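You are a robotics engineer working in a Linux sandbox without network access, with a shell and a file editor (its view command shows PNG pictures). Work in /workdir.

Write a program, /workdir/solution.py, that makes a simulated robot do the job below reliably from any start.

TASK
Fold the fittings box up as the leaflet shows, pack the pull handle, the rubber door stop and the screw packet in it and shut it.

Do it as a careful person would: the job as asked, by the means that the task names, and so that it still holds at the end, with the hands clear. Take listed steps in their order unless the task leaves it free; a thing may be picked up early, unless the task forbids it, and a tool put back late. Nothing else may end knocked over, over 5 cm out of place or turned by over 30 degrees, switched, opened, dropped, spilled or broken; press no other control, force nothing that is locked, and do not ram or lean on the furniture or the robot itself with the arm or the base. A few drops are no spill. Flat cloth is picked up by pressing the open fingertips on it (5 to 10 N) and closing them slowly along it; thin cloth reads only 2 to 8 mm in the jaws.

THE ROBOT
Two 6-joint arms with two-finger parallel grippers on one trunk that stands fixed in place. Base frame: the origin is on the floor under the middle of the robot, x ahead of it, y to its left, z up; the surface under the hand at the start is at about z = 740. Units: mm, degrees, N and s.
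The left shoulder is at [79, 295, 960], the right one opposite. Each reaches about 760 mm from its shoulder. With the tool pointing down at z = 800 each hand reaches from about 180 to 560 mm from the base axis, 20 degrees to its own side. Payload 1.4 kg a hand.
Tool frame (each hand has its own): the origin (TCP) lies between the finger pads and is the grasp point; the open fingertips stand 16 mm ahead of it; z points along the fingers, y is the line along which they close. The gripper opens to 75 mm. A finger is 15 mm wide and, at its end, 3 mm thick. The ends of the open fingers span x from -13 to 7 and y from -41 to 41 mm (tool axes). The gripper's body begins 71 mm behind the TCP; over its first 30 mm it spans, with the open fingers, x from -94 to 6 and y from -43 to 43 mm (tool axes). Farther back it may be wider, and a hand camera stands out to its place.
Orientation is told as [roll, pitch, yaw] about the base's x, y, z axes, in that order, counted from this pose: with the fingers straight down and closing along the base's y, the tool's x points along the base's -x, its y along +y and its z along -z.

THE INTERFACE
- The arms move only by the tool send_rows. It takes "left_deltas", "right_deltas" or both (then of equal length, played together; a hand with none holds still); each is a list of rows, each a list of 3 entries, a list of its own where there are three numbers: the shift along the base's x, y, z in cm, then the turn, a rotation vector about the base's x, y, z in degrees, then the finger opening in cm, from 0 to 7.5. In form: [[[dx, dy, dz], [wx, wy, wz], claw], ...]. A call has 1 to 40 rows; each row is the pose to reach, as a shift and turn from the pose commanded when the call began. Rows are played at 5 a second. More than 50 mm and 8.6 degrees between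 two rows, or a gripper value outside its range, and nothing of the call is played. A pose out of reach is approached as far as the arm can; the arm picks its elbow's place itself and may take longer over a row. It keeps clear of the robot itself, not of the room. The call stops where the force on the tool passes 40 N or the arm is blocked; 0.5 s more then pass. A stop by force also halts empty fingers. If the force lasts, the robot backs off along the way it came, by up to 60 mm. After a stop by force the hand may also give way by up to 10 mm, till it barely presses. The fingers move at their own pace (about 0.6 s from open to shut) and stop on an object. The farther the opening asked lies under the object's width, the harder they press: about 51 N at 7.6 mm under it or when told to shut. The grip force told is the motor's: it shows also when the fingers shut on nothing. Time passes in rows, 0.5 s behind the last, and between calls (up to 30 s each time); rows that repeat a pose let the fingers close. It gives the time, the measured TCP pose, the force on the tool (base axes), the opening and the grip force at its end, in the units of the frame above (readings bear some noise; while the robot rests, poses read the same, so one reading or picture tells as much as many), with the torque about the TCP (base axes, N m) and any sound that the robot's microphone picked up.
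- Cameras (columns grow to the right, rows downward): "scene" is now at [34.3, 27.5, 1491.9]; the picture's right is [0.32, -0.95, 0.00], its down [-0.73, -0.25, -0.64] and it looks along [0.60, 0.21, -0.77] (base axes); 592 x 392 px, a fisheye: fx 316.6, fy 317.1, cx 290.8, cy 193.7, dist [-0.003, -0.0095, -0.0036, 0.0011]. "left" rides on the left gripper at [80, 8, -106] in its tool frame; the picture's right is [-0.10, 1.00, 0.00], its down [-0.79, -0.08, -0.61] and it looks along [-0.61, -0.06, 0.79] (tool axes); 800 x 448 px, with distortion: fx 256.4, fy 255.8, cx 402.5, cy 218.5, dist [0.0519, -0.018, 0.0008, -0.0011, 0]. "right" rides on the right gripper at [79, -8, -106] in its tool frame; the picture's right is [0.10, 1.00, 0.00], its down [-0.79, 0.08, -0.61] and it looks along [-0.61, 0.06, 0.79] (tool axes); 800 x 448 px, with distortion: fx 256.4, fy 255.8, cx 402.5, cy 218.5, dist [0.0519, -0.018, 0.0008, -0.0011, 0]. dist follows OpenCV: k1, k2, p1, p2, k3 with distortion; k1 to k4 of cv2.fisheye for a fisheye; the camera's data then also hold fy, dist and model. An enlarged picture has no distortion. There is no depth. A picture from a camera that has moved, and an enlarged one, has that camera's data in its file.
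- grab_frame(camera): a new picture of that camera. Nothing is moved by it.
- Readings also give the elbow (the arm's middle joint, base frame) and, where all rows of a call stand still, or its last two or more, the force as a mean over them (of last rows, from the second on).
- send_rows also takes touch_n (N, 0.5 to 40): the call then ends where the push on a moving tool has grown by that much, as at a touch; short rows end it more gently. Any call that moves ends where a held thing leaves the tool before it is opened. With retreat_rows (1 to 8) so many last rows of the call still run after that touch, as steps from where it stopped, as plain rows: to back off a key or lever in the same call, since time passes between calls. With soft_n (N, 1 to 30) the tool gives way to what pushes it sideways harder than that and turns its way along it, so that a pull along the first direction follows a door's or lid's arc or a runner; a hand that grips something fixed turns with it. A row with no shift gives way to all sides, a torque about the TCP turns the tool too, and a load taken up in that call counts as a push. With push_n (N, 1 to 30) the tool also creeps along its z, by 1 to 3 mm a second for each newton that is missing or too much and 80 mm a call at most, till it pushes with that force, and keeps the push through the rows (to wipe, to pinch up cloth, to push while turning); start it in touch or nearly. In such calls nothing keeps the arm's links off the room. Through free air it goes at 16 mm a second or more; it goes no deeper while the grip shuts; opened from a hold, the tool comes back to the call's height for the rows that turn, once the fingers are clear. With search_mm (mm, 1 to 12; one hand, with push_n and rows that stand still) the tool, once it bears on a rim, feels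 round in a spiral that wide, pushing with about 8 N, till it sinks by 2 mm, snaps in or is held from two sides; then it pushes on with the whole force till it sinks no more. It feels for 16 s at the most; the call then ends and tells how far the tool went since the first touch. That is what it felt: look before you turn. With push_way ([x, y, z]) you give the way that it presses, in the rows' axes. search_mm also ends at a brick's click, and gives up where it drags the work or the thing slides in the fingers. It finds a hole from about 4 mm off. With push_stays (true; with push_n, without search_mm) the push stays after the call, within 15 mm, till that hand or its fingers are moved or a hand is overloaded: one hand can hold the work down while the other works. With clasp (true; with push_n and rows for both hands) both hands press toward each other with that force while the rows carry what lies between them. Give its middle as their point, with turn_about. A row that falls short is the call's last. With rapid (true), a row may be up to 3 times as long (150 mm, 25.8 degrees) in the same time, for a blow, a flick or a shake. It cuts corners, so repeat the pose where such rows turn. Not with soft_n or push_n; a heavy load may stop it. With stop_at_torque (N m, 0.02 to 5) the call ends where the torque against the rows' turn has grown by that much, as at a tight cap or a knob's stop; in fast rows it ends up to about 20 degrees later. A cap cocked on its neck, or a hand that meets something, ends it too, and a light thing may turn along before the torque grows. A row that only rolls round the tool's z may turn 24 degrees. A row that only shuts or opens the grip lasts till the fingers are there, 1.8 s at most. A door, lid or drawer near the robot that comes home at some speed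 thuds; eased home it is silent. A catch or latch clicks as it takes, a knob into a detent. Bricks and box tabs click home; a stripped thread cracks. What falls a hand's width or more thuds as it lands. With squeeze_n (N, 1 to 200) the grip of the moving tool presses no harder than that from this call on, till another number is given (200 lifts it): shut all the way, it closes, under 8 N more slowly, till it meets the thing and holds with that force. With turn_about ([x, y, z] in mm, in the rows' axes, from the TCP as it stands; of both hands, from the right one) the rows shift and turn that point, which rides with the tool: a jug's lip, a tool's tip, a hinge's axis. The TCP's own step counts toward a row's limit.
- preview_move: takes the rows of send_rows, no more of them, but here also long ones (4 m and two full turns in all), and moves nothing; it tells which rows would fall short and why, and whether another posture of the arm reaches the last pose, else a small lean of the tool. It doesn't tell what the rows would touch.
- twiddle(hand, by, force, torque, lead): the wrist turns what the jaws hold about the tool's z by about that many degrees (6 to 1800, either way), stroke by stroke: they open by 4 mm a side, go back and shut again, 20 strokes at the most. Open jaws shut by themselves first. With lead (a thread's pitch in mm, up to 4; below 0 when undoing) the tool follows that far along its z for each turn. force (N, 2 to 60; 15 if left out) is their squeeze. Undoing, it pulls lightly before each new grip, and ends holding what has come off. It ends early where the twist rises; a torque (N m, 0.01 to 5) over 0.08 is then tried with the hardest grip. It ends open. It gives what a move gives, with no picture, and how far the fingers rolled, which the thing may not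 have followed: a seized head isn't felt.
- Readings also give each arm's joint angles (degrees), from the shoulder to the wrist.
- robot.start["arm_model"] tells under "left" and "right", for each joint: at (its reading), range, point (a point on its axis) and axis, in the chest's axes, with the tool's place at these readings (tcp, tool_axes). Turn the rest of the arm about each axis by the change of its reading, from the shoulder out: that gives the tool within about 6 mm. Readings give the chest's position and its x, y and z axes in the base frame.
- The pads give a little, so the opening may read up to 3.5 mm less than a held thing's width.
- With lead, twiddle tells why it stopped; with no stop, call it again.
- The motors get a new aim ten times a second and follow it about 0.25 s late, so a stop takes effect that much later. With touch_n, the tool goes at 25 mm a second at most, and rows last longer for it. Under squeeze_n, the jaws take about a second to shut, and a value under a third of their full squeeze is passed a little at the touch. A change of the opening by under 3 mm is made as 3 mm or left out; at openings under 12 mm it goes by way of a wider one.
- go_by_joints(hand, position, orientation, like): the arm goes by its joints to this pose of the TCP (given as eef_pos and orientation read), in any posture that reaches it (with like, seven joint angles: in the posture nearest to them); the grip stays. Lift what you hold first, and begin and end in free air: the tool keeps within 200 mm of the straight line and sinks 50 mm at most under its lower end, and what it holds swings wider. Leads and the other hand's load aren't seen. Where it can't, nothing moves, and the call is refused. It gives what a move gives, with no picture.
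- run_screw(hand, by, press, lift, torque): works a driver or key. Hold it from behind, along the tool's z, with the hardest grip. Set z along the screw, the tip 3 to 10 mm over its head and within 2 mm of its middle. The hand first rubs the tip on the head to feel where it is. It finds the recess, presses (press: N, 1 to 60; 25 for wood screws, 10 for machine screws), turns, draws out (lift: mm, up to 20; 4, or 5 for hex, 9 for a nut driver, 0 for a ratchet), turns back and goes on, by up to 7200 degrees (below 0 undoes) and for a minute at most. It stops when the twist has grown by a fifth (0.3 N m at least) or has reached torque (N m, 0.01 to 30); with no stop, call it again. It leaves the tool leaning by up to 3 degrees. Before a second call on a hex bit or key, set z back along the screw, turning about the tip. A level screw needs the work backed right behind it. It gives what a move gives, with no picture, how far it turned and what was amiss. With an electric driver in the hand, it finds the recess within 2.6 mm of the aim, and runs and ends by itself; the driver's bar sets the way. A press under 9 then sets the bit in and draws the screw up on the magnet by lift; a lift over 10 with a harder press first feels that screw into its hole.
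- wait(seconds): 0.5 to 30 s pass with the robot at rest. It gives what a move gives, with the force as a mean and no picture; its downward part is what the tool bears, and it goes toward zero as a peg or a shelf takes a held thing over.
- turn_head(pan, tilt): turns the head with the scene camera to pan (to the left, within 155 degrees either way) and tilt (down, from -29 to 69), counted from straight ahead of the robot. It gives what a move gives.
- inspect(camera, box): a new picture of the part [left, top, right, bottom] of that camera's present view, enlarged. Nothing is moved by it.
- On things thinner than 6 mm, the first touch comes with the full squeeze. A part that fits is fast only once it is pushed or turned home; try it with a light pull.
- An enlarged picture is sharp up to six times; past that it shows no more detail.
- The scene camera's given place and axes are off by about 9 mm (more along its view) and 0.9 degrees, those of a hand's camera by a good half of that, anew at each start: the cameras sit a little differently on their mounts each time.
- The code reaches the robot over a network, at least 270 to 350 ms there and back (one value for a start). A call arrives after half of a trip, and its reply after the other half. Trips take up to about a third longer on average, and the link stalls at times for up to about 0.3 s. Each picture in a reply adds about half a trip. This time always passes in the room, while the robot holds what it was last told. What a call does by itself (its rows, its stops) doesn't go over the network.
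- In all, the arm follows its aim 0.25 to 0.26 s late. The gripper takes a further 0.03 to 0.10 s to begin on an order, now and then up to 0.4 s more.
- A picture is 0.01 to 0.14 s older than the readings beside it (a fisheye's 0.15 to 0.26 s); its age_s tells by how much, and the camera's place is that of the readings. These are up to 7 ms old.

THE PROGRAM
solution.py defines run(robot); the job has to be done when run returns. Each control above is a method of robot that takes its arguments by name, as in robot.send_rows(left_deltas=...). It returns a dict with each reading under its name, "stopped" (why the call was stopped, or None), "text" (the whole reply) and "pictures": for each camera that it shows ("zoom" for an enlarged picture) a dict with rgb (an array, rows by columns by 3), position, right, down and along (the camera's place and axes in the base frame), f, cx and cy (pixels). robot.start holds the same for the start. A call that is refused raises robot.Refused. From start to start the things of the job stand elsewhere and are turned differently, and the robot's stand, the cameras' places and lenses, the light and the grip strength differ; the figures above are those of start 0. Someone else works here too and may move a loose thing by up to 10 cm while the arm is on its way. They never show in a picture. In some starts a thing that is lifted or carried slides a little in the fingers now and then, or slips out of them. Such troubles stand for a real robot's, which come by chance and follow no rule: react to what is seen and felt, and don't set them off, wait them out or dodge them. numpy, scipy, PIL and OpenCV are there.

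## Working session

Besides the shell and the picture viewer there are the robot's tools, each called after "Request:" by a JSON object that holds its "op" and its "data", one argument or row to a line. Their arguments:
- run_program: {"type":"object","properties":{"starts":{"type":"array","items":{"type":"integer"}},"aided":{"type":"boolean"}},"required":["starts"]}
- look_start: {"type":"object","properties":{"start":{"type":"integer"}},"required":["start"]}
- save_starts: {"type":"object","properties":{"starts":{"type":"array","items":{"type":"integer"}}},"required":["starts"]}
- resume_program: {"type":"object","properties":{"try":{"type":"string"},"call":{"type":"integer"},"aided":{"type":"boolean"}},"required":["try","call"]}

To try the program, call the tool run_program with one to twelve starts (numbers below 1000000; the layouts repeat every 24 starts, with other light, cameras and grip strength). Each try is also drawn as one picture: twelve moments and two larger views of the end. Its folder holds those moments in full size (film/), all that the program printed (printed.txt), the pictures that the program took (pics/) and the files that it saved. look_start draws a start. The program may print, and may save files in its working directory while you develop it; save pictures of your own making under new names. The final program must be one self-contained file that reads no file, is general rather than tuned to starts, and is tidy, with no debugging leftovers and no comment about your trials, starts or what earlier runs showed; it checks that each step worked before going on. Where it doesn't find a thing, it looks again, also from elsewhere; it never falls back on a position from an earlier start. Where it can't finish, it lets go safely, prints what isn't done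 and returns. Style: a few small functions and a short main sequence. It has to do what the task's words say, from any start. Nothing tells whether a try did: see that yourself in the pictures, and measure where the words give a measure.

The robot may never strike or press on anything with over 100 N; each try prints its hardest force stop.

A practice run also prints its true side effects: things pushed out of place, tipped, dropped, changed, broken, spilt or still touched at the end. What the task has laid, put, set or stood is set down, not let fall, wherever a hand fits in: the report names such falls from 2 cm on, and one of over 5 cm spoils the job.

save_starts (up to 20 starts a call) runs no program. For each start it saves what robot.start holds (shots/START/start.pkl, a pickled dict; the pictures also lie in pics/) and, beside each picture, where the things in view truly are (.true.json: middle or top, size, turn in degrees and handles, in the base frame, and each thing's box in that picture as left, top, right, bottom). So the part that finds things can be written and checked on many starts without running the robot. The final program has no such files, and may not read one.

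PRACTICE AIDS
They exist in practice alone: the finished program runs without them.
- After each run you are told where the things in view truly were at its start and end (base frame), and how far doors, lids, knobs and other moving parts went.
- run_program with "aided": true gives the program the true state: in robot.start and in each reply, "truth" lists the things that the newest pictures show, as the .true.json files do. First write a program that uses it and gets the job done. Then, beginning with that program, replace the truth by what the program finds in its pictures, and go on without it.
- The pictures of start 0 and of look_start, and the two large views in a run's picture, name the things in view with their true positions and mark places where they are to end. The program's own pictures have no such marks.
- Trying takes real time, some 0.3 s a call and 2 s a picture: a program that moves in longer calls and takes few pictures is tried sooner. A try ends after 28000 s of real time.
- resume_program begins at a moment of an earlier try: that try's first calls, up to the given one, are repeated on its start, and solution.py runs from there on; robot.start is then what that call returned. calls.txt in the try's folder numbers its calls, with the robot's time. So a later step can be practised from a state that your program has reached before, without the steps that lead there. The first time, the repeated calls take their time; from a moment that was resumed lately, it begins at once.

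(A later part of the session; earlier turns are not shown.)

```bash
cd /workdir && for f in $(ls src/[a-g]_*.py); do echo "#### $f"; cat $f; done | head -c 29000
```

```text
#### src/a_model.py
import re
from collections import namedtuple
from itertools import product

import cv2
import numpy as np
from scipy.ndimage import map_coordinates
from scipy.spatial.transform import Rotation

TABLE = 740.0
X, Y, Z = np.eye(3)


class Failed(Exception):
    """A step could not be done."""


def turn(vector):
    """Rotation matrix of a rotation vector in degrees."""
    return cv2.Rodrigues(np.radians(np.asarray(vector, float)))[0]


def turn_of(matrix):
    return Rotation.from_matrix(matrix).as_rotvec(degrees=True)


def unit(vectors):
    return vectors / (np.linalg.norm(vectors, axis=-1, keepdims=True) + 1e-9)


# ---------------------------------------------------------------- the arms

SIDE = {"left": 1, "right": -1}
DOWN = np.diag([-1.0, 1.0, -1.0])
TIP = np.array([3.0, 0.0, 16.0])
LINKS = np.array([[21, 0, 0], [0, 0, 264], [-60, 0, 245], [0.9, 0, 73.6], [0, 0, 0], [44, 0, 166.6]])
AXES = np.array([Z, Y, Y, Y, X, Z])
MASS = np.array([0, 1.47, 0.98, 0.47, 0.2, 0.8])
STIFFNESS = np.array([80, 80, 80, 10, 10, 10.0])
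FRICTION = np.array([0.45, 0.48, 0.45, 1.17, 1.1, 1.0])


def shoulder(hand):
    return np.array([60, 300 * SIDE[hand], 960.0])


def chain(hand, q):
    """The joints' places (the TCP last), their axes, and the tool's axes."""
    frame, points, axes = np.eye(3), [shoulder(hand)], []
    for angle, axis, link in zip(q, AXES, LINKS):
        frame = frame @ turn(axis * angle)
        axes.append(frame @ axis)
        points.append(points[-1] + frame @ link)
    return np.array(points), np.array(axes), frame


def tool_pose(hand, q):
    points, _, frame = chain(hand, q)
    return points[-1], frame


def joint_angles(hand, tcp, frame):
    wrist = tcp - frame @ LINKS[5] - shoulder(hand)
    swing = np.degrees(np.arctan2(wrist[1], wrist[0]))
    back = turn(-swing * Z)
    pitch, yaw, roll = Rotation.from_matrix(back @ frame).as_euler("YXZ", degrees=True)
    pitch %= 360
    x, _, z = back @ wrist - LINKS[0] - turn(pitch * Y) @ LINKS[3]
    upper, fore, span = LINKS[1, 2], np.linalg.norm(LINKS[2]), np.hypot(x, z)
    bend = np.arccos(np.clip((span**2 - upper**2 - fore**2) / (2 * upper * fore), -1, 1))
    lift = np.degrees(np.arctan2(x, z) - np.arctan2(fore * np.sin(bend), upper + fore * np.cos(bend)))
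    elbow = np.degrees(bend + np.arctan2(-LINKS[2, 0], LINKS[2, 2]))
    return np.array([swing, lift, elbow, pitch - lift - elbow, yaw, roll])


def levers(hand, q, point):
    """Metres that a point on the tool goes per radian of each joint."""
    points, axes, _ = chain(hand, q)
    return np.cross(axes, point - points[:-1]) / 1000


def weight_torques(hand, q):
    points, axes, _ = chain(hand, q)
    middles = (points[:-1] + points[1:]) / 2
    moments = [MASS[i:] @ (middles[i:] - points[i]) for i in range(6)]
    return (np.cross(moments, -0.00981 * Z) * axes).sum(1)


def read_joints(reply, hand):
    frame = Rotation.from_euler("xyz", reply[hand + "_orientation"], degrees=True).as_matrix() @ DOWN
    return joint_angles(hand, np.array(reply[hand + "_eef_pos"]), frame)


# ---------------------------------------------------------------- the blank
# Box axes: u across the blank, away from the robot; v along it, toward the lid; z up from the table.

CARD = 3.0


def whole(*half):
    return list(half) + [(-u, v) for u, v in half[::-1]]


# name: (parent, a point on its crease, the way from the crease into the panel, outline)
PANELS = {
    "base": (None, None, None, whole((101.5, -76.5), (101.5, 76.5))),
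    "front": ("base", (0, -76.5), -Y, whole((103, -125.7), (103, -76.5))),
    "top": ("front", (0, -125.7), -Y, whole((99, -132.6), (99, -125.7))),
    "inner": ("top", (0, -132.6), -Y,
              whole((38, -178), (39, -181), (71, -181), (72, -178), (96.5, -178), (99, -132.6))),
    "back": ("base", (0, 76.5), Y, whole((103, 76.5), (103, 125.6))),
    "lid": ("back", (0, 125.6), Y, whole((97.5, 125.6), (97.5, 268.5))),
    "flap": ("lid", (0, 268.5), Y, whole((92, 268.5), (81, 310))),
}
for _name, _s in (("far", 1), ("near", -1)):
    for _part, _parent, (_u, _v), _way, _outline in (
        (" side", "base", (101.5, 0), _s * X, [(101.5, -73.3), (150.5, -73.3), (150.5, 73.3), (101.5, 73.3)]),
        (" front ear", _name + " side", (126, -73.3), -Y,
         [(104, -73.3), (104, -131), (138, -131), (147.5, -113), (147.5, -73.3)]),
        (" back ear", _name + " side", (126, 73.3), Y,
         [(104, 73.3), (149, 73.3), (149, 111), (139, 131), (104, 131)]),
        (" wing", "lid", (96.9, 212), _s * X,
         [(96.9, 133), (105, 134), (117, 143), (129, 159), (138, 178), (138, 247.5), (96.9, 262.5)]),
    ):
        PANELS[_name + _part] = (_parent, (_s * _u, _v), _way, [(_s * u, v) for u, v in _outline[::_s]])
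CREASES = list(PANELS)[1:]


def fold(angles):
    """For each panel, the turn and shift that take it from the flat blank to the folded box."""
    placed = {"base": (np.eye(3), np.zeros(3))}
    for name in CREASES:
        parent, crease, way, _ = PANELS[name]
        frame, shift = placed[parent]
        pivot = np.array([*crease, CARD / 2])
        bent = frame @ turn(np.cross(way, Z) * angles.get(name, 0))
        placed[name] = (bent, shift + (frame - bent) @ pivot)
    return placed


def on_panels(placed, flat, numbers):
    frames, shifts = (np.array(a)[numbers] for a in zip(*placed.values()))
    return np.einsum("nij,nj->ni", frames, flat) + shifts


def hangs_on(name, names):
    return name is not None and (name in names or hangs_on(PANELS[name][0], names))


def rim_points(spacing=6):
    """Points along the panels' outlines: the panel's number, the point, the way out, and if it is off the crease."""
    rim = []
    for number, (_, _, way, outline) in enumerate(PANELS.values()):
        corners = np.c_[outline, np.full(len(outline), CARD / 2)]
        for a, b in zip(corners, np.roll(corners, -1, 0)):
            count, out = int(np.linalg.norm(b - a) / spacing), unit(np.cross(b - a, Z))
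            rim += [(number, a + (b - a) * (k + 0.5) / count, out, way is None or out @ way > -0.99) for k in range(count)]
    return [np.array(column) for column in zip(*rim)]


RIM_PANEL, RIM_POINT, RIM_OUT, RIM_FREE = rim_points()


def rim_of(names):
    return np.array([hangs_on(name, names) for name in PANELS])[RIM_PANEL]


def within(outline, points):
    a = np.array(outline, float)[:, None] - points[:, :2]
    b = np.roll(a, -1, 0)
    crossed = (a[..., 1] > 0) != (b[..., 1] > 0)
    ahead = (a[..., 0] * b[..., 1] > a[..., 1] * b[..., 0]) == (b[..., 1] > 0)
    return (crossed & ahead).sum(0) % 2 == 1


def panel_seen(placed, eye, points, before=-np.inf):
    """The number of the panel that the eye sees toward each point, at least so far before it, or -1."""
    nearest, seen = 1 - before / np.linalg.norm(points - eye, axis=1), np.full(len(points), -1)
    for number, (name, (frame, shift)) in enumerate(placed.items()):
        start, rays = (eye - shift) @ frame, (points - eye) @ frame
        depth = (CARD / 2 - start[2]) / (rays[:, 2] + 1e-9)
        hit = (depth > 0) & (depth < nearest) & within(PANELS[name][3], start + rays * depth[:, None])
        nearest[hit], seen[hit] = depth[hit], number
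    return seen


# ---------------------------------------------------------------- the things

def block(length, width, *heights):
    return np.array(list(product((-length / 2, length / 2), (-width / 2, width / 2), heights)))


def rings(*sizes):
    return np.array([turn(angle * Z) @ (radius, 0, height) for radius, height in sizes for angle in range(0, 360, 30)])


# size: length and width; parts: solids that show more (1) or less (-1) of its colour than what is round them;
# grips: the width in the jaws for each heading of the hand; place: where it goes in the box
Thing = namedtuple("Thing", "size parts grips place")
THINGS = {
    "pull handle": Thing((112, 16), [(block(112, 16, 21), 1)], {0: 16}, (0, 40)),
    "rubber door stop": Thing((38, 38), [(rings((19, 0), (19, 13), (13, 20)), 1), (rings((5.5, 21)), -1)],
                              dict.fromkeys(range(0, 180, 15), 38), (-48, -15)),
    "screw packet": Thing((60, 40), [(block(60, 40, 0, 20), 1)], {0: 40, 90: 60}, (18, -15)),
}


#### src/b_sight.py
# ---------------------------------------------------------------- seeing

SURE = 1e-4


def project(camera, points):
    """Pixels of points given in the base frame."""
    ray = (np.atleast_2d(points) - camera["position"]) @ np.array([camera[k] for k in ("right", "down", "along")]).T
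    x, y = (ray[:, :2] / np.maximum(ray[:, 2:], 0.3 * np.linalg.norm(ray, axis=1, keepdims=True))).T
    r2, k = x * x + y * y + 1e-12, camera.get("dist")
    if camera.get("model") == "fisheye":
        t = np.arctan(np.sqrt(r2))
        scale = t * np.polyval([*k[::-1], 1], t * t) / np.sqrt(r2)
        x, y = x * scale, y * scale
    elif k is not None:
        r2 = np.minimum(r2, 3.5)
        scale = 1 + k[0] * r2 + k[1] * r2**2 + k[4] * r2**3
        x, y = (x * scale + 2 * k[2] * x * y + k[3] * (r2 + 2 * x * x),
                y * scale + 2 * k[3] * x * y + k[2] * (r2 + 2 * y * y))
    return np.c_[camera["cx"] + camera["f"] * x, camera["cy"] + camera.get("fy", camera["f"]) * y]


def shift_for(camera, point, pixels, freedom):
    """The least shift of a point, free by so much along each axis, that moves its picture by these pixels."""
    shift, goal = np.zeros(3), project(camera, point) + pixels
    for _ in range(3):
        here = project(camera, point + shift)
        slopes = project(camera, point + shift + np.eye(3)) - here
        shift += np.diag(freedom) @ slopes @ np.linalg.solve(slopes.T * freedom @ slopes, (goal - here)[0])
    return shift


def sample(image, pixels):
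    return map_coordinates(image, [pixels[..., 1], pixels[..., 0]], order=1, mode="nearest")


def tones(rgb):
    """How brown each pixel is, and how much it looks like an edge and like the fluting in a cut edge."""
    smooth = cv2.GaussianBlur(rgb.astype(np.float32), (0, 0), 0.7)
    brown, light = smooth[..., 0] - smooth[..., 2], np.log(smooth.mean(2) + 10)
    slope = np.array([np.gradient(light / 0.04), np.gradient(brown / 6)])[:, ::-1]
    fluting = np.sqrt(abs(cv2.cornerMinEigenVal(light, 3))) / 0.03
    return {"brown": brown, "slope": slope, "fluting": cv2.GaussianBlur(np.tanh(fluting), (0, 0), 1)}


def in_picture(shot, pixels):
    return (pixels > 4).all(1) & (pixels < np.array(shot["rgb"].shape[1::-1]) - 5).all(1)


def likeness(name, rgb):
    """High where the colour is that of the thing: bright grey, black or yellow."""
    red, green, blue = np.log(np.moveaxis(rgb, -1, 0).astype(np.float32) + 10)
    return {"pull handle": 1.5 * np.maximum(4, blue - 2 * np.maximum(0, abs(red - blue) - 0.2)),
            "rubber door stop": -0.6 * np.maximum(red, blue),
            "screw packet": np.clip(green - blue - 2 * abs(red - green), 0, 0.6)}[name]


def rises(image):
    """For each of 24 directions, how clearly the image rises that way at each pixel, from 0 to 1."""
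    down, right = np.gradient(cv2.GaussianBlur(image, (0, 0), 1.3))
    steep = np.hypot(down, right)
    ways = np.radians(np.arange(0, 360, 15, dtype=np.float32))[:, None, None]
    return np.maximum(0, np.cos(ways - np.arctan2(down, right)))**4 * steep / np.hypot(steep, 0.04)


def outline_match(camera, edges, name, place, reach):
    """How well the picture's edges match a thing's outline, for each shift by up to reach pixels."""
    total, count = np.zeros((2 * reach + 1,) * 2, np.float32), 0
    for corners, sign in THINGS[name].parts:
        hull = cv2.convexHull(np.float32(project(camera, corners @ turn(place[2] * Z).T + (*place[:2], TABLE))))[:, 0]
        for start, side in zip(hull, np.roll(hull, -1, 0) - hull):
            way = round(np.degrees(np.arctan2(sign * side[0], -sign * side[1])) / 15) % 24
            steps = int(np.hypot(*side)**0.5)
            for k in range(steps):
                total += cv2.getRectSubPix(edges[way], total.shape, (start + side * (k + 0.5) / steps).tolist())
            count += steps
    return total / max(count, 1)


def distance_from(mask):
    return cv2.distanceTransform((~mask).astype(np.uint8), cv2.DIST_L2, 5)


def bare_table(rgb, seed):
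    """The smooth, evenly coloured part of a plan that hangs together with the seed."""
    tone = cv2.GaussianBlur(np.log(rgb + 20), (0, 0), 0.7)
    rough = np.linalg.norm(np.gradient(tone, axis=(0, 1)), axis=0).max(2)
    colour = tone - tone.mean(2, keepdims=True)
    plain = rough < 0.02 + 2.5 * np.nanmedian(rough[seed])
    plain &= np.ptp(colour - np.nanmedian(colour[seed], 0), axis=2) < 0.2
    labels = cv2.connectedComponents(cv2.morphologyEx(plain.astype(np.uint8), cv2.MORPH_OPEN, np.ones((5, 5))))[1]
    seeded = labels[seed & (labels > 0)]
    return np.isin(labels, np.nonzero(np.bincount(seeded) > 0.15 * len(seeded)))


def dark_tip(brown, near):
    """The upper end of a finger that stands against card near this pixel."""
    x, y = (near - 45).astype(int)
    patch = cv2.resize(brown[y:y + 90, x:x + 90], None, fx=5, fy=5, interpolation=cv2.INTER_CUBIC)
    labels = cv2.connectedComponents((patch < 0.55 * np.percentile(patch, 80)).astype(np.uint8))[1]
    rows, columns = np.nonzero(labels == 1 + np.bincount(labels[-1], minlength=2)[1:].argmax())
    if not len(rows) or rows.min() < 5 or np.ptp(columns[rows < rows.min() + 30]) > 90:
        raise Failed("a hand's camera does not see its fingertips against the card")
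    return np.array([columns[rows < rows.min() + 8].mean(), rows.min()]) / 5 - 0.4 + [x, y]


class Belief:
    """A Kalman filter over the box's place and folds and the errors of the arms and cameras."""

    def __init__(self, place, mirror, brink=0):
        doubts = {"place": [15, 15, 3], "folds": [SURE] * len(CREASES),
                  "scene mount": [7, 7, 12, 0.8, 0.8, 0.8], "scene shake": [0.3] * 3 + [0.03] * 3}
        for hand in SIDE:
            doubts.update({hand + " mount": [4, 4, 8, 0.4, 0.4, 0.4], hand + " shake": [1.2] * 3 + [0.2] * 3,
                           hand + " offset": [1, 1.5, 1, 2, 2, 2], hand + " sag": [0.1] * 6,
                           hand + " play": [0.15] * 6})
        ends = np.cumsum([len(d) for d in doubts.values()])
        self.part = {name: np.arange(end - len(d), end) for (name, d), end in zip(doubts.items(), ends)}
        self.prior = np.concatenate(list(doubts.values()))
        self.x, self.spread, self.mirror = np.zeros(ends[-1]), np.diag(self.prior**2), mirror
        self.x[self.part["place"]], self.brink = place, brink

    def get(self, name):
        return self.x[self.part[name]]

    def frame(self):
        """The box's origin and axes in the base frame; left-handed when the lid lies to the right."""
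        x, y, yaw = self.get("place")
        return np.array([x, y, TABLE]), turn(yaw * Z) * [1, self.mirror, 1]

    def angles(self):
        return dict(zip(CREASES, self.get("folds")))

    def reset(self, index, value, doubt):
        self.x[index] = value
        self.spread[index, :] = self.spread[:, index] = 0
        self.spread[index, index] = np.square(doubt)

    def set_folds(self, angles):
        for name, angle in angles.items():
            self.x[self.part["folds"][CREASES.index(name)]] = angle

    def fix_robot(self):
        """From here on pictures tell only of the box."""
        for name, index in self.part.items():
            if name.split()[-1] not in ("place", "shake"):
                self.reset(index, self.x[index], SURE)

    def joint_error(self, hand, q, ways):
        load = weight_torques(hand, q)
        slack = np.where(abs(load) > 0.1, np.sign(load), -ways)
        return self.get(hand + " offset") + self.get(hand + " sag") * load + self.get(hand + " play") * slack

    def camera(self, shot):
        """The shot with its camera where it truly was."""
        name, position, frame = shot["name"], shot["position"], np.eye(3)
        mount, shake = self.get(name + " mount"), self.get(name + " shake")
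        position = position + mount[:3] @ shot["axes"]
        if name in SIDE:
            q, ways = shot["joints"][name]
            told, told_frame = tool_pose(name, q)
            tcp, true_frame = tool_pose(name, q + self.joint_error(name, q, ways))
            frame = turn(shake[3:]) @ true_frame @ told_frame.T
            position = tcp + shake[:3] + frame @ (position - told)
            shot = {**shot, "tcp": tcp + shake[:3], "tool": frame @ told_frame}
        frame = frame @ turn(mount[3:] @ shot["axes"])
        return {**shot, "position": position, **{k: frame @ shot[k] for k in ("right", "down", "along")}}

    def rim(self, flat, panels=RIM_PANEL):
        """Points of the flat blank, folded, in box axes."""
        return on_panels(fold(self.angles()), flat, panels)

    def to_base(self, points):
        origin, axes = self.frame()
        return origin + np.asarray(points) @ axes.T

    def to_box(self, points):
        origin, axes = self.frame()
        return (points - origin) @ axes

    def pixels(self, shot, points):
        return project(self.camera(shot), self.to_base(points))

    def hidden(self, shot, points):
        """Which points lie behind an arm."""
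        balls = []
        for hand, (q, ways) in shot["joints"].items():
            joints, _, frame = chain(hand, q + self.joint_error(hand, q, ways))
            parts = [(-t * 0.3, s * (shot["gaps"][hand] / 2 + t * 0.1), 14 - t, 7 + t * 0.35)
                     for t in range(0, 81, 10) for s in (1, -1)]
            if hand != shot["name"]:
                parts += [(-44, 0, -100, 65), (40, 0, -120, 30), (85, 0, -110, 40)]
                balls += [(a + (b - a) * t, 55) for a, b in zip(joints[:4], joints[1:5]) for t in np.linspace(0, 1, 6)]
            balls += [(joints[-1] + frame @ part[:3], part[3]) for part in parts]
        eye = self.camera(shot)["position"]
        middles, radii = (np.array(a) for a in zip(*balls))
        rays, middles = self.to_base(points) - eye, middles - eye
        along = unit(rays) @ middles.T
        nearest = np.clip(along, 0, np.linalg.norm(rays, axis=1, keepdims=True))
        return (nearest * (nearest - 2 * along) + (middles**2).sum(1) < radii**2).any(1)

    def plan(self, shot, middle, half, step, height):
        """The picture laid on a level plane (NaN where unseen; rows run along x), and each cell's place."""
        offsets = np.arange(-half, half + step / 2, step)
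        places = np.dstack(np.broadcast_arrays(middle[0] + offsets[:, None], middle[1] + offsets, TABLE + height))
        points = self.to_box(places.reshape(-1, 3))
        pixels = self.pixels(shot, points)
        rgb = np.stack([sample(shot["rgb"][..., k].astype(np.float32), pixels) for k in range(3)], -1)
        rgb[~in_picture(shot, pixels) | self.hidden(shot, points)] = np.nan
        return rgb.reshape(places.shape), places

    def brown_plan(self, shot, step):
        """1 where the plan is as brown as card and -1 where it is as grey as the table; and each cell's place."""
        rgb, places = self.plan(shot, (420, 0), 560, step, 0)
        brown = rgb[..., 0] - rgb[..., 2]
        return np.nan_to_num(np.clip((brown - np.nanpercentile(brown, 25)) / 30 - 1, -1, 1)), places

    def search_brink(self, shot):
        """The x of the table's near edge, short of which the floor looks like card."""
        brown, places = self.brown_plan(shot, 4)
        rows = places[np.percentile(brown[:, 30:-30], 30, axis=1) > -0.4, 0, 0]
        return rows[rows < 340].max(initial=0)

    def search_box(self, shot, yaws, step=4):
        """How well and at which place the box's outline, as it is folded, best fits the brown of a picture."""
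        eye, placed, matches = self.camera(shot)["position"], fold(self.angles()), []
        brown, places = self.brown_plan(shot, step)
        for yaw in yaws:
            shape = np.zeros((181, 181), np.float32)
            for name, (frame, shift) in placed.items():
                corners = (np.insert(PANELS[name][3], 2, 0, 1) @ frame.T + shift) * [1, self.mirror, 1] @ turn(yaw * Z).T
                corners += (self.frame()[0] + corners - eye) * corners[:, 2:] / (eye[2] - TABLE - corners[:, 2:])
                cv2.fillPoly(shape, [np.int32(corners[:, 1::-1] / step + 90.5)], 1)
            kernel = 1.05 * shape - cv2.GaussianBlur(shape, (0, 0), 5)
            score = cv2.filter2D(brown, -1, kernel / abs(kernel).sum(), borderType=cv2.BORDER_CONSTANT)
            matches.append((score.max(), [*places.reshape(-1, 3)[score.argmax(), :2], yaw]))
        return max(matches)

    def search_thing(self, shot, name, spots):
        """Near each spot, the best match of a thing: how good it is, and the thing's place and heading."""
        camera, edges, (length, width), matches = self.camera(shot), rises(likeness(name, shot["rgb"])), THINGS[name].size, []
        for spot in spots[in_picture(shot, project(camera, spots))]:
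            slopes, best = project(camera, spot + np.array([X, Y])) - project(camera, spot), []
            reach = int(55 * abs(slopes).max())
            for yaw in range(0, 180, 180 if length == width else 400 // length):
                _, score, _, peak = cv2.minMaxLoc(outline_match(camera, edges, name, (*spot[:2], yaw), reach))
                best.append((score, peak, yaw))
            score, peak, yaw = max(best)
            matches.append((score, *(spot + shift_for(camera, spot, np.subtract(peak, reach), (1, 1, 0)))[:2], yaw))
        return matches

    def check_thing(self, shot, name, place):
        """How well a thing shows near this place, and by how much it seems to lie off it."""
        camera, reach = self.camera(shot), 45
        _, score, _, peak = cv2.minMaxLoc(outline_match(camera, rises(likeness(name, shot["rgb"])), name, place, reach))
        return score, shift_for(camera, np.array([*place[:2], TABLE + 15]), np.subtract(peak, reach), (1, 1, 0.2))

    def evidence(self, shot, angles):
        """How far the picture shows edges where the panels would have theirs at these folds."""
        camera, placed = self.camera(shot), fold({**self.angles(), **angles})
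        eye, use = self.to_box(camera["position"]), rim_of(angles) & RIM_FREE
        points, ahead, outer = (on_panels(placed, RIM_POINT[use] + step, RIM_PANEL[use])
                                for step in (0, np.cross(RIM_OUT[use], Z), RIM_OUT[use]))
        spot = project(camera, self.to_base(points))
        along = project(camera, self.to_base(ahead)) - spot
        seen = in_picture(shot, spot) & ~self.hidden(shot, points) & (panel_seen(placed, eye, points, 8) < 0)
        across = unit(along[:, ::-1] * [1, -1])
        near = spot + np.multiply.outer((-1, 0, 1), across)
        edge = np.hypot(*[sample(right, near) * across[:, 0] + sample(down, near) * across[:, 1] for right, down in shot["slope"]])
        fluted = (((outer - points) * unit(eye - points)).sum(1) > 0.4) & (abs(RIM_OUT[use, 0]) > 0.7)
        worth = np.tanh(edge.max(0)) - 0.5 + 3 * fluted * (sample(shot["fluting"], spot) - 0.4)
        return worth @ (seen * np.linalg.norm(along, axis=1))

    def edges(self, shot, reach):
        """Finds the box's outline within reach pixels; gives a function for the misfit."""
        placed, eye = fold(self.angles()), self.to_box(self.camera(shot)["position"])
        middle, along, outer, upper = (self.pixels(shot, self.rim(RIM_POINT + step))
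                                       for step in (0, np.cross(RIM_OUT, Z), RIM_OUT, Z))
        normal = unit((along - middle)[:, ::-1] * [1, -1])
        normal *= np.sign(((outer - middle) * normal).sum(1, keepdims=True))
        flat = RIM_POINT + np.sign(((upper - middle) * normal).sum(1, keepdims=True)) * Z * CARD / 2
        spot = self.pixels(shot, self.rim(flat))
        use = in_picture(shot, spot) & ~rim_of(shot.get("unsure", ())) & (self.to_base(self.rim(flat))[:, 0] > self.brink + 15)
        use &= (panel_seen(placed, eye, self.rim(flat + 5 * RIM_OUT)) < 0) & ~self.hidden(shot, self.rim(flat))
        use &= panel_seen(placed, eye, self.rim(flat + 0.5 * RIM_OUT)) < 0
        steps = np.arange(-reach - 1, reach + 1.01, 0.25)
        profile = sample(shot["brown"], spot[:, None] + steps[:, None] * normal[:, None])
        drop = profile[:, :-8] - profile[:, 8:]
        shot["sought"] = use.sum()
        use &= drop.max(1) > 14
        found = (spot + normal * steps[4:-4][drop.argmax(1)][:, None])[use]
        return lambda: ((self.pixels(shot, self.rim(flat[use], RIM_PANEL[use])) - found) * normal[use]).sum(1)

    def fingertips(self, shot):
        """Where the open fingertips should show in their own hand's picture."""
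        camera, half = self.camera(shot), shot["gaps"][shot["name"]] / 2 + 1
        return project(camera, camera["tcp"] + [[7, -half, 13], [7, half, 13]] @ camera["tool"].T)

    def learn_mount(self, shots):
        """Places a hand's camera by its fingertips, which are brown in none of its pictures of the card."""
        brown = np.max([shot["brown"] for shot in shots], 0)
        found = np.array([dark_tip(brown, near) for near in self.fingertips(shots[0])])
        start, firmness = self.x.copy(), np.linalg.inv(self.spread)
        for _ in range(3):
            self.solve(start, firmness, [self.slopes(shots[0], lambda: 2 * (self.fingertips(shots[0]) - found).ravel())], 1000)

    def update(self, shots, reaches):
        """Fits the belief to pictures taken at one moment; gives the share of the outline that was found."""
        for shot in shots:
            index = self.part[shot["name"] + " shake"]
            self.reset(index, 0, self.prior[index])
        start, firmness = self.x.copy(), np.linalg.inv(self.spread)
        for reach in reaches:
            left = self.solve(start, firmness, [self.slopes(s, self.edges(s, reach)) for s in shots], reach / 5)
        return (abs(left) < 2.5).sum() / max(20, sum(shot["sought"] for shot in shots))

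    def solve(self, start, firmness, terms, scale):
        misfit, slopes = (np.concatenate(a) for a in zip(*terms))
        step = np.zeros(len(start))
        for easing in (4, 2, 1, 1, 1):
            weighted = slopes.T / (1 + ((misfit + slopes @ step) / (scale * easing))**2)
            self.spread = np.linalg.inv(firmness + weighted @ slopes)
            step = self.spread @ (firmness @ (start - self.x) - weighted @ misfit)
        self.x += step
        return misfit + slopes @ step

    def slopes(self, shot, misfit):
        here = misfit()
        slopes = np.zeros((len(here), len(self.x)))
        for name, index in self.part.items():
            if len(here) and name.split()[0] in ("place", shot["name"]) and self.spread[index[0], index[0]] > 2 * SURE**2:
                for i in index:
                    self.x[i] += 0.01
                    slopes[:, i] = (misfit() - here) / 0.01
                    self.x[i] -= 0.01
        return here, slopes


#### src/c_rig.py
# ---------------------------------------------------------------- moving

AT, HEAD, LEAN, GAP, PAD, FORCE = slice(0, 3), 3, slice(4, 6), 6, 7, slice(8, 11)


def key(at=None, head=None, lean=None, gap=None, pad=None, force=(0, 0, 0)):
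    """A waypoint in box axes; what is left out stays as it is.

    at: the place of the fingertips' middle, or of the point that lies pad mm from it along the tool's y;
    head: the heading of the hand's camera side; lean: degrees that the fingers point toward u and v;
    force: what the fingertip is to press with."""
    values = np.full(11, np.nan)
    for index, value in ((AT, at), (HEAD, head), (LEAN, lean), (GAP, gap), (PAD, pad), (FORCE, force)):
        if value is not None:
            values[index] = value
    return values


def attitude(head, lean):
    return turn([lean[1], -lean[0], 0]) @ turn((head - 180) * Z) @ DOWN


def head_and_lean(frame):
    lean = unit(frame[:2, 2]) * np.degrees(np.arccos(np.clip(-frame[2, 2], -1, 1)))
    side = turn([-lean[1], lean[0], 0]) @ frame[:, 0]
    return np.degrees(np.arctan2(side[1], side[0])) % 360, lean


def pace(ways, speed):
    """Rows along waypoints (waypoint, hand, value) that start, round corners and end gently."""
    legs = (np.diff(ways, axis=0) * [1, 1, 1, 3.5, 5, 5, 0.3, 1, 2, 2, 2])
    marks = np.r_[0, np.cumsum(np.linalg.norm(legs, axis=2).max(1) + 0.01)]
    bends = np.linalg.norm(np.diff(unit(legs.reshape(len(legs), -1)), axis=0), axis=1)
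    allowed = np.r_[4, 6 / (bends + 0.01), 1]
    gone = [0]
    while gone[-1] < marks[-1] or len(gone) % 10 != 1:
        limit = np.sqrt(allowed**2 + np.where(marks > gone[-1], 14, 28) * abs(marks - gone[-1])).min()
        gone.append(gone[-1] + min(speed, limit) / 10)
    rows = np.apply_along_axis(lambda values: np.interp(gone[10::10], marks, values), 0, ways)
    rows[..., GAP] = ways[np.minimum(np.searchsorted(marks, gone[10::10]), len(ways) - 1), :, GAP]
    return rows


def allowed(hand, q):
    """The nearest angles that keep within the joints' ranges and ahe
```

```bash
cd /workdir && cat src/c_rig.py src/d_look.py
```

```text
# ---------------------------------------------------------------- moving

AT, HEAD, LEAN, GAP, PAD, FORCE = slice(0, 3), 3, slice(4, 6), 6, 7, slice(8, 11)


def key(at=None, head=None, lean=None, gap=None, pad=None, force=(0, 0, 0)):
    """A waypoint in box axes; what is left out stays as it is.

    at: the place of the fingertips' middle, or of the point that lies pad mm from it along the tool's y;
    head: the heading of the hand's camera side; lean: degrees that the fingers point toward u and v;
    force: what the fingertip is to press with."""
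    values = np.full(11, np.nan)
    for index, value in ((AT, at), (HEAD, head), (LEAN, lean), (GAP, gap), (PAD, pad), (FORCE, force)):
        if value is not None:
            values[index] = value
    return values


def attitude(head, lean):
    return turn([lean[1], -lean[0], 0]) @ turn((head - 180) * Z) @ DOWN


def head_and_lean(frame):
    lean = unit(frame[:2, 2]) * np.degrees(np.arccos(np.clip(-frame[2, 2], -1, 1)))
    side = turn([-lean[1], lean[0], 0]) @ frame[:, 0]
    return np.degrees(np.arctan2(side[1], side[0])) % 360, lean


def pace(ways, speed):
    """Rows along waypoints (waypoint, hand, value) that start, round corners and end gently."""
    legs = (np.diff(ways, axis=0) * [1, 1, 1, 3.5, 5, 5, 0.3, 1, 2, 2, 2])
    marks = np.r_[0, np.cumsum(np.linalg.norm(legs, axis=2).max(1) + 0.01)]
    bends = np.linalg.norm(np.diff(unit(legs.reshape(len(legs), -1)), axis=0), axis=1)
    allowed = np.r_[4, 6 / (bends + 0.01), 1]
    gone = [0]
    while gone[-1] < marks[-1] or len(gone) % 10 != 1:
        limit = np.sqrt(allowed**2 + np.where(marks > gone[-1], 14, 28) * abs(marks - gone[-1])).min()
        gone.append(gone[-1] + min(speed, limit) / 10)
    rows = np.apply_along_axis(lambda values: np.interp(gone[10::10], marks, values), 0, ways)
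    rows[..., GAP] = ways[np.minimum(np.searchsorted(marks, gone[10::10]), len(ways) - 1), :, GAP]
    return rows


def allowed(hand, q):
    """The nearest angles that keep within the joints' ranges and ahead of the trunk."""
    tcp, frame = tool_pose(hand, q)
    short = max(228 - tcp[0], 172 - tcp[0] - 85 * frame[0, 0])
    if short > 0 and tcp[2] < TABLE + 90:
        lever = levers(hand, q, tcp + frame @ TIP) @ X
        q = q + np.degrees(lever / STIFFNESS * short / 1000 / (lever**2 @ (1 / STIFFNESS)))
    return np.clip(q, [-150, -90, 17, -86, -86, -116], [150, 110, 170, 86, 86, 116])


class Rig:
    """The robot, moved in box axes with its friction, softness and reading errors made up for."""

    def __init__(self, robot):
        self.robot, self.reply, self.belief = robot, robot.start, Belief((0, 0, 0), 1)
        self.overview, self.adrift = None, set()
        self.command = {hand: read_joints(self.reply, hand) for hand in SIDE}
        self.aim = dict(self.command)
        self.ways = {hand: np.zeros(6) for hand in SIDE}
        self.last = {hand: key(gap=self.reply[hand + "_finger_gap"], pad=0) for hand in SIDE}

    def as_key(self, hand, q, gap, pad):
        origin, axes = self.belief.frame()
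        tcp, frame = tool_pose(hand, q + self.belief.joint_error(hand, q, self.ways[hand]))
        frame = axes.T @ frame * [1, self.belief.mirror, 1]
        at = (tcp - origin) @ axes + frame @ (TIP + pad * Y)
        return key(at, *head_and_lean(frame), gap, pad, self.last[hand][FORCE])

    def base_key(self, point, frame, gap=None):
        """A waypoint that is given in the base frame."""
        frame = self.belief.frame()[1].T @ frame * [1, self.belief.mirror, 1]
        return key(self.belief.to_box(point), *head_and_lean(frame), gap, 0)

    def hands(self):
        """The hand on the side of the front wall, and the one on the side of the lid."""
        return ("right", "left")[::self.belief.mirror]

    def angle(self, name):
        return self.belief.angles()[name]

    def pinning(self):
        return [hand for hand in SIDE if self.last[hand][FORCE].any()]

    def gap(self, hand):
        return self.reply[hand + "_finger_gap"]

    def where(self, hand, pad=None):
        """Where the fingertip has got to."""
        pad = self.last[hand][PAD] if pad is None else pad
        return self.as_key(hand, read_joints(self.reply, hand), self.gap(hand), pad)[AT]

    def motor_aim(self, hand, row):
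        """The motor angles of a row, and how much more they need to press with its force."""
        origin, axes = self.belief.frame()
        frame, point = axes @ attitude(row[HEAD], row[LEAN]), origin + axes @ row[AT]
        q = joint_angles(hand, point - frame @ (TIP + row[PAD] * Y), frame * [1, self.belief.mirror, 1])
        lever = levers(hand, q, point)
        press = lever @ axes @ row[FORCE] / STIFFNESS
        press /= max(1, np.linalg.norm(press @ lever) / 0.128)
        return q - self.belief.joint_error(hand, q, self.ways[hand]), np.degrees(press)

    def move(self, ways, speed=40, hold=0, **options):
        """Takes each hand of ways through its waypoints, all in step."""
        count, tracks = max(map(len, ways.values())), []
        for hand, keys in ways.items():
            pad = self.last[hand][PAD] if np.isnan(keys[0][PAD]) else keys[0][PAD]
            track = [self.as_key(hand, self.aim[hand], self.last[hand][GAP], pad)]
            for waypoint in keys + keys[-1:] * (count - len(keys)):
                track.append(np.where(np.isnan(waypoint), track[-1], waypoint))
            tracks.append(track)
            self.aim[hand] = read_joints(self.reply, hand)
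        rows = []
        for row in pace(np.swapaxes(tracks, 0, 1), speed):
            rows.append({})
            for hand, values in zip(ways, row):
                q, press = self.motor_aim(hand, values)
                self.ways[hand] = np.clip(self.ways[hand] + (q - self.aim[hand]) / 0.1, -1, 1)
                self.aim[hand], self.last[hand] = q, values
                load = weight_torques(hand, q)
                drag = (FRICTION + 0.14 * abs(load)) * self.ways[hand] - 0.033 * load
                rows[-1][hand] = np.r_[allowed(hand, q + press + drag), values[GAP]]
        self.play(rows + rows[-1:] * hold, options)
        for hand in self.adrift & set(ways) - set(self.pinning()):
            if self.last[hand][AT][2] > 44:
                self.settle(hand)

    def delta(self, hand, start, row):
        (p0, frame0), (p1, frame1) = tool_pose(hand, start), tool_pose(hand, row)
        return [list((p1 - p0) / 10), list(turn_of(frame1 @ frame0.T)), float(np.clip(row[6] / 10, 0, 7.5))]

    def play(self, rows, options):
        fine = [{hand: np.r_[self.command[hand], row[6]] for hand, row in rows[0].items()}]
        for row in rows:
            before = fine[-1]
            steps = [self.delta(hand, before[hand], row[hand]) for hand in row]
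            count = 1 + int(max(max(np.linalg.norm(s[0]) / 4.7, np.linalg.norm(s[1]) / 8.2) for s in steps))
            fine += [{hand: before[hand] + (row[hand] - before[hand]) * (k + 1) / count for hand in row}
                     for k in range(count)]
        batch = fine[1:41]
        deltas = {hand + "_deltas": [self.delta(hand, self.command[hand], row[hand]) for row in batch] for hand in batch[0]}
        self.reply = self.robot.send_rows(**deltas, **options)
        cut = re.search(r"(stopped in|out of reach.*?) row (\d+)(.*)", self.reply["text"])
        played = int(cut[2]) if cut else len(batch)
        self.command.update({hand: row[:6] for hand, row in fine[played].items()})
        rest = self.after_cut(cut[3], fine[played], fine[played + 1:]) if cut else fine[played + 1:]
        if rest:
            self.play(rest, {})

    def after_cut(self, why, moved, rest):
        """Takes in that a call ended early; gives the rows to go on with, in which a pinning hand presses again."""
        self.adrift.update(SIDE)
        if not re.search(r"held thing left|short by [0-2]\.\d mm", why):
            rest = []
            for hand in moved:
                self.aim[hand], self.last[hand][FORCE] = read_joints(self.reply, hand), 0
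                self.command[hand] = self.aim[hand]
        if "now the measured" in why:
            pins = {hand: np.r_[self.command[hand], self.last[hand][GAP]] for hand in self.pinning()}
            self.command = {hand: read_joints(self.reply, hand) for hand in SIDE}
            rest = [{**pins, **row} for row in rest or [{}] if pins or row]
        return rest

    def settle(self, hand):
        """After a call that was cut short, makes the robot's commanded pose the one that is reckoned with here."""
        tcp, frame = tool_pose(hand, self.command[hand])
        angles = Rotation.from_matrix(frame @ DOWN).as_euler("xyz", degrees=True)
        try:
            self.reply = self.robot.go_by_joints(hand=hand, position=tcp.tolist(), orientation=angles.tolist())
            self.adrift.discard(hand)
        except self.robot.Refused:
            pass

    def insist(self, hand, way, most):
        """Pushes harder along way, up to most newtons, till the fingertip gets to its last waypoint."""
        for _ in range(4):
            goal, force = self.last[hand][AT], self.last[hand][FORCE]
            short = (goal - self.where(hand)) @ way
            if short < 3 or force @ way >= most:
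                break
            self.move({hand: [key(goal, force=force + way * np.clip(short / 3, 1, 3))]}, 16)

    def shoot(self, name, middle=None, half=None):
        """A picture and what is known of the arms with it; the scene's may be enlarged round a spot on the table."""
        if middle is None:
            shot = self.robot.grab_frame(camera=name)["pictures"][name]
        else:
            corners = [[middle[0] + a, middle[1] + b, TABLE] for a in (-half, 0, half) for b in (-half, 0, half)]
            pixels = np.clip(project(self.overview, corners), 0, self.overview["rgb"].shape[1::-1])
            box = [int(value) for value in (*pixels.min(0), *pixels.max(0))]
            shot = self.robot.inspect(camera=name, box=box)["pictures"]["zoom"]
        return dict(shot, name=name, axes=np.array([shot[k] for k in ("right", "down", "along")]),
                    joints={hand: (read_joints(self.reply, hand), self.ways[hand]) for hand in SIDE},
                    gaps={hand: self.gap(hand) for hand in SIDE}, **tones(shot["rgb"]))


# ---------------------------------------------------------------- finding the box

UPRIGHT = attitude(180, (0, 0))
# Place, heading and lean of the front hand and of the lid hand, from where their cameras look at the blank.
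VIEWS = [(((-20, -130, 90), 265, (0, 5)), ((-20, 250, 90), 95, (0, -5))),
         (((-110, -50, 70), 180, (-10, 25)), ((-110, 190, 70), 180, (-10, -25))),
         (((20, -70, 55), 285, (-15, 0)), ((20, 230, 55), 75, (-15, 0))),
         (((-70, -110, 70), 240, (25, -10)), ((-70, 240, 70), 120, (25, 10))),
         (((-100, -60, 45), 135, (0, 0)), ((-80, 240, 45), 225, (0, 0))),
         (((-30, -200, 120), 250, (0, 15)), ((-30, 330, 120), 110, (0, -15)))]
OPEN = [{"back": back, "lid": lid} for back in range(0, 91, 3) for lid in range(-9, min(back + 12, 82), 3)]


def withdraw(rig, hand, *further):
    """Eases off and lifts a hand clear of the box."""
    at = rig.where(hand)
    rig.move({hand: [key(at + 3 * Z), key([*at[:2], max(90, at[2] + 10)]), *further]})


def make_way(rig, hand):
    """Takes a hand to its end of the box, out of the head's view of it."""
    withdraw(rig, hand, key((0, -205 if hand == rig.hands()[0] else 335, 115), lean=(0, 0)))


def within_reach(rig, hand, point, frame=UPRIGHT, gap=None):
    """A waypoint in the base frame, with the fingers pointing outward as far as the arm needs to get there."""
    out = unit((point - shoulder(hand)) * (1, 1, 0))
    for lean in range(0, 40, 2):
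        leaning = turn(np.cross(out, Z) * lean) @ frame
        q = joint_angles(hand, point - leaning @ TIP, leaning)
        if q[2] > 30 and q[3] < 83:
            break
    return rig.base_key(point, leaning, gap)


def above_shoulder(rig, hand, out=300):
    return within_reach(rig, hand, np.array([250, out * SIDE[hand], TABLE + 250]))


def hands_aside(rig):
    ways = {}
    for hand in SIDE:
        if rig.where(hand)[2] < 80:
            withdraw(rig, hand)
        if np.linalg.norm(rig.where(hand, 0) - above_shoulder(rig, hand, 470)[AT]) > 40:
            ways[hand] = [above_shoulder(rig, hand), above_shoulder(rig, hand, 470)]
    if ways:
        rig.move(ways)


def box_picture(rig):
    return rig.shoot("scene", rig.belief.to_base((0, 65, 0)), 280)


def fit_box(rig, unsure=()):
    """Places the box by a new picture, which is given back if the box was found in it."""
    belief, shot, fits = rig.belief, dict(box_picture(rig), unsure=unsure), []
    index, before = belief.part["place"], belief.get("place")

    def fit_from(start, reaches):
        belief.reset(index, start, (15, 15, 4))
        fits.append((belief.update([shot], reaches), list(belief.get("place"))))

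    fit_from(before, (24, 12, 6, 3))
    fit_from(before, (7, 4, 3))
    if max(fits)[0] < 0.8:
        fit_from(belief.search_box(shot, before[2] + np.arange(-40, 41, 4))[1], (12, 6, 3))
    share, place = max(fits)
    belief.reset(index, place if share > 0.55 else before, (15, 15, 4))
    return shot if share > 0.55 and belief.update([shot], (3,)) else None


def find_box(rig):
    """Finds the flat blank, and on which side its lid lies."""
    hands_aside(rig)
    for pan in (0, 20, -20):
        rig.robot.turn_head(pan=pan, tilt=62)
        rig.overview = rig.shoot("scene")
        score, place, mirror = max((*Belief((0, 0, 0), m).search_box(rig.overview, range(-90, 90, 5)), m) for m in (1, -1))
        rig.belief = Belief(place, mirror, rig.belief.search_brink(rig.overview))
        if score > 0.3 and fit_box(rig):
            return
    raise Failed("the box was not found")


def viewpoint(rig, hand, at, head, lean):
    point = np.clip(rig.belief.to_base(at), (270, -310, 0), (440, 310, np.inf))
    out = (point - shoulder(hand)) * (1, 1, 0)
    point -= unit(out) * max(0, np.linalg.norm(out) - 410)
    return key(rig.belief.to_box(point), head - rig.belief.get("place")[2] * rig.belief.mirror, lean, 75, 0)


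def calibrate(rig):
    """Learns the errors of the arms and cameras from pictures of the blank, whose shape is known."""
    find_box(rig)
    belief, looks = rig.belief, []
    rig.move({hand: [above_shoulder(rig, hand)] for hand in SIDE})
    for poses in VIEWS:
        rig.move({hand: [viewpoint(rig, hand, *pose)] for hand, pose in zip(rig.hands(), poses)}, hold=1)
        looks.append([rig.shoot(hand) for hand in SIDE])
    hands_aside(rig)
    for shots in zip(*looks):
        belief.learn_mount(shots)
    shares = [belief.update(shots, (40, 24, 12, 6, 3) if k < 2 else (16, 8, 4, 3)) for k, shots in enumerate(looks[::-1])]
    belief.fix_robot()
    before = belief.get("place")
    if min(shares) < 0.5 or not fit_box(rig) or abs(belief.get("place") - before).max() > 2:
        raise Failed("the pictures of the blank do not agree")


def look(rig, *choices):
    """Finds the box again; takes from each list of folds the one that the picture bears out best."""
    if rig.angle("back") > 8 and not choices:
        choices = [OPEN]
    belief, unsure = rig.belief, [name for folds in choices for name in folds[0]]
    shot, pinned = fit_box(rig, unsure), rig.pinning()
    if not shot:
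        hands_aside(rig)
        place = belief.search_box(rig.shoot("scene"), range(-60, 61, 4))[1]
        belief.reset(belief.part["place"], place, 1)
        shot = fit_box(rig, unsure)
    if not shot:
        raise Failed("the box is not to be seen in the shape it should have")
    for folds in choices:
        belief.set_folds(max(folds, key=lambda angles: belief.evidence(shot, angles)))
    if pinned and (not rig.pinning() or out_of_place(belief) > 2):
        raise Failed("the box did not stay where it was pinned")


def work_place(belief):
    """Where the box is folded: both hands reach its base, and one its lid."""
    return np.array([393, -85 * belief.mirror, 0])


def out_of_place(belief):
    return abs((belief.get("place") - work_place(belief)) / (10, 13, 4)).max()


def slide_box(rig):
    """Sets a fingertip on the base, and one on the lid while that lies flat, and draws the box to its work place."""
    belief, lowering, drawing, lifting = rig.belief, {}, {}, {}
    for hand, v in zip(rig.hands(), (-45, 195) if rig.angle("back") < 8 else (-45,)):
        u = np.clip(370 - belief.to_base((0, v, 0))[0], -65, 35)
        ends = [belief.to_base((u, v, CARD)), work_place(belief) + (u, v * belief.mirror, TABLE + CARD)]
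        start, end = (within_reach(rig, hand, point, gap=0) for point in ends)
        end[FORCE] = 4 * unit(end[AT] - start[AT]) - 6 * Z
        lowering[hand] = [within_reach(rig, hand, ends[0] + height * Z, gap=0) for height in (110, 20)]
        drawing[hand] = [start, key(force=-6 * Z), key(force=end[FORCE]), end]
        lifting[hand] = [key(force=-6 * Z), within_reach(rig, hand, ends[1] + 90 * Z)]
    rig.move({hand: [above_shoulder(rig, hand)] + keys for hand, keys in lowering.items()})
    rig.move(drawing, 10)
    rig.move(lifting)
    hands_aside(rig)
    look(rig)
```

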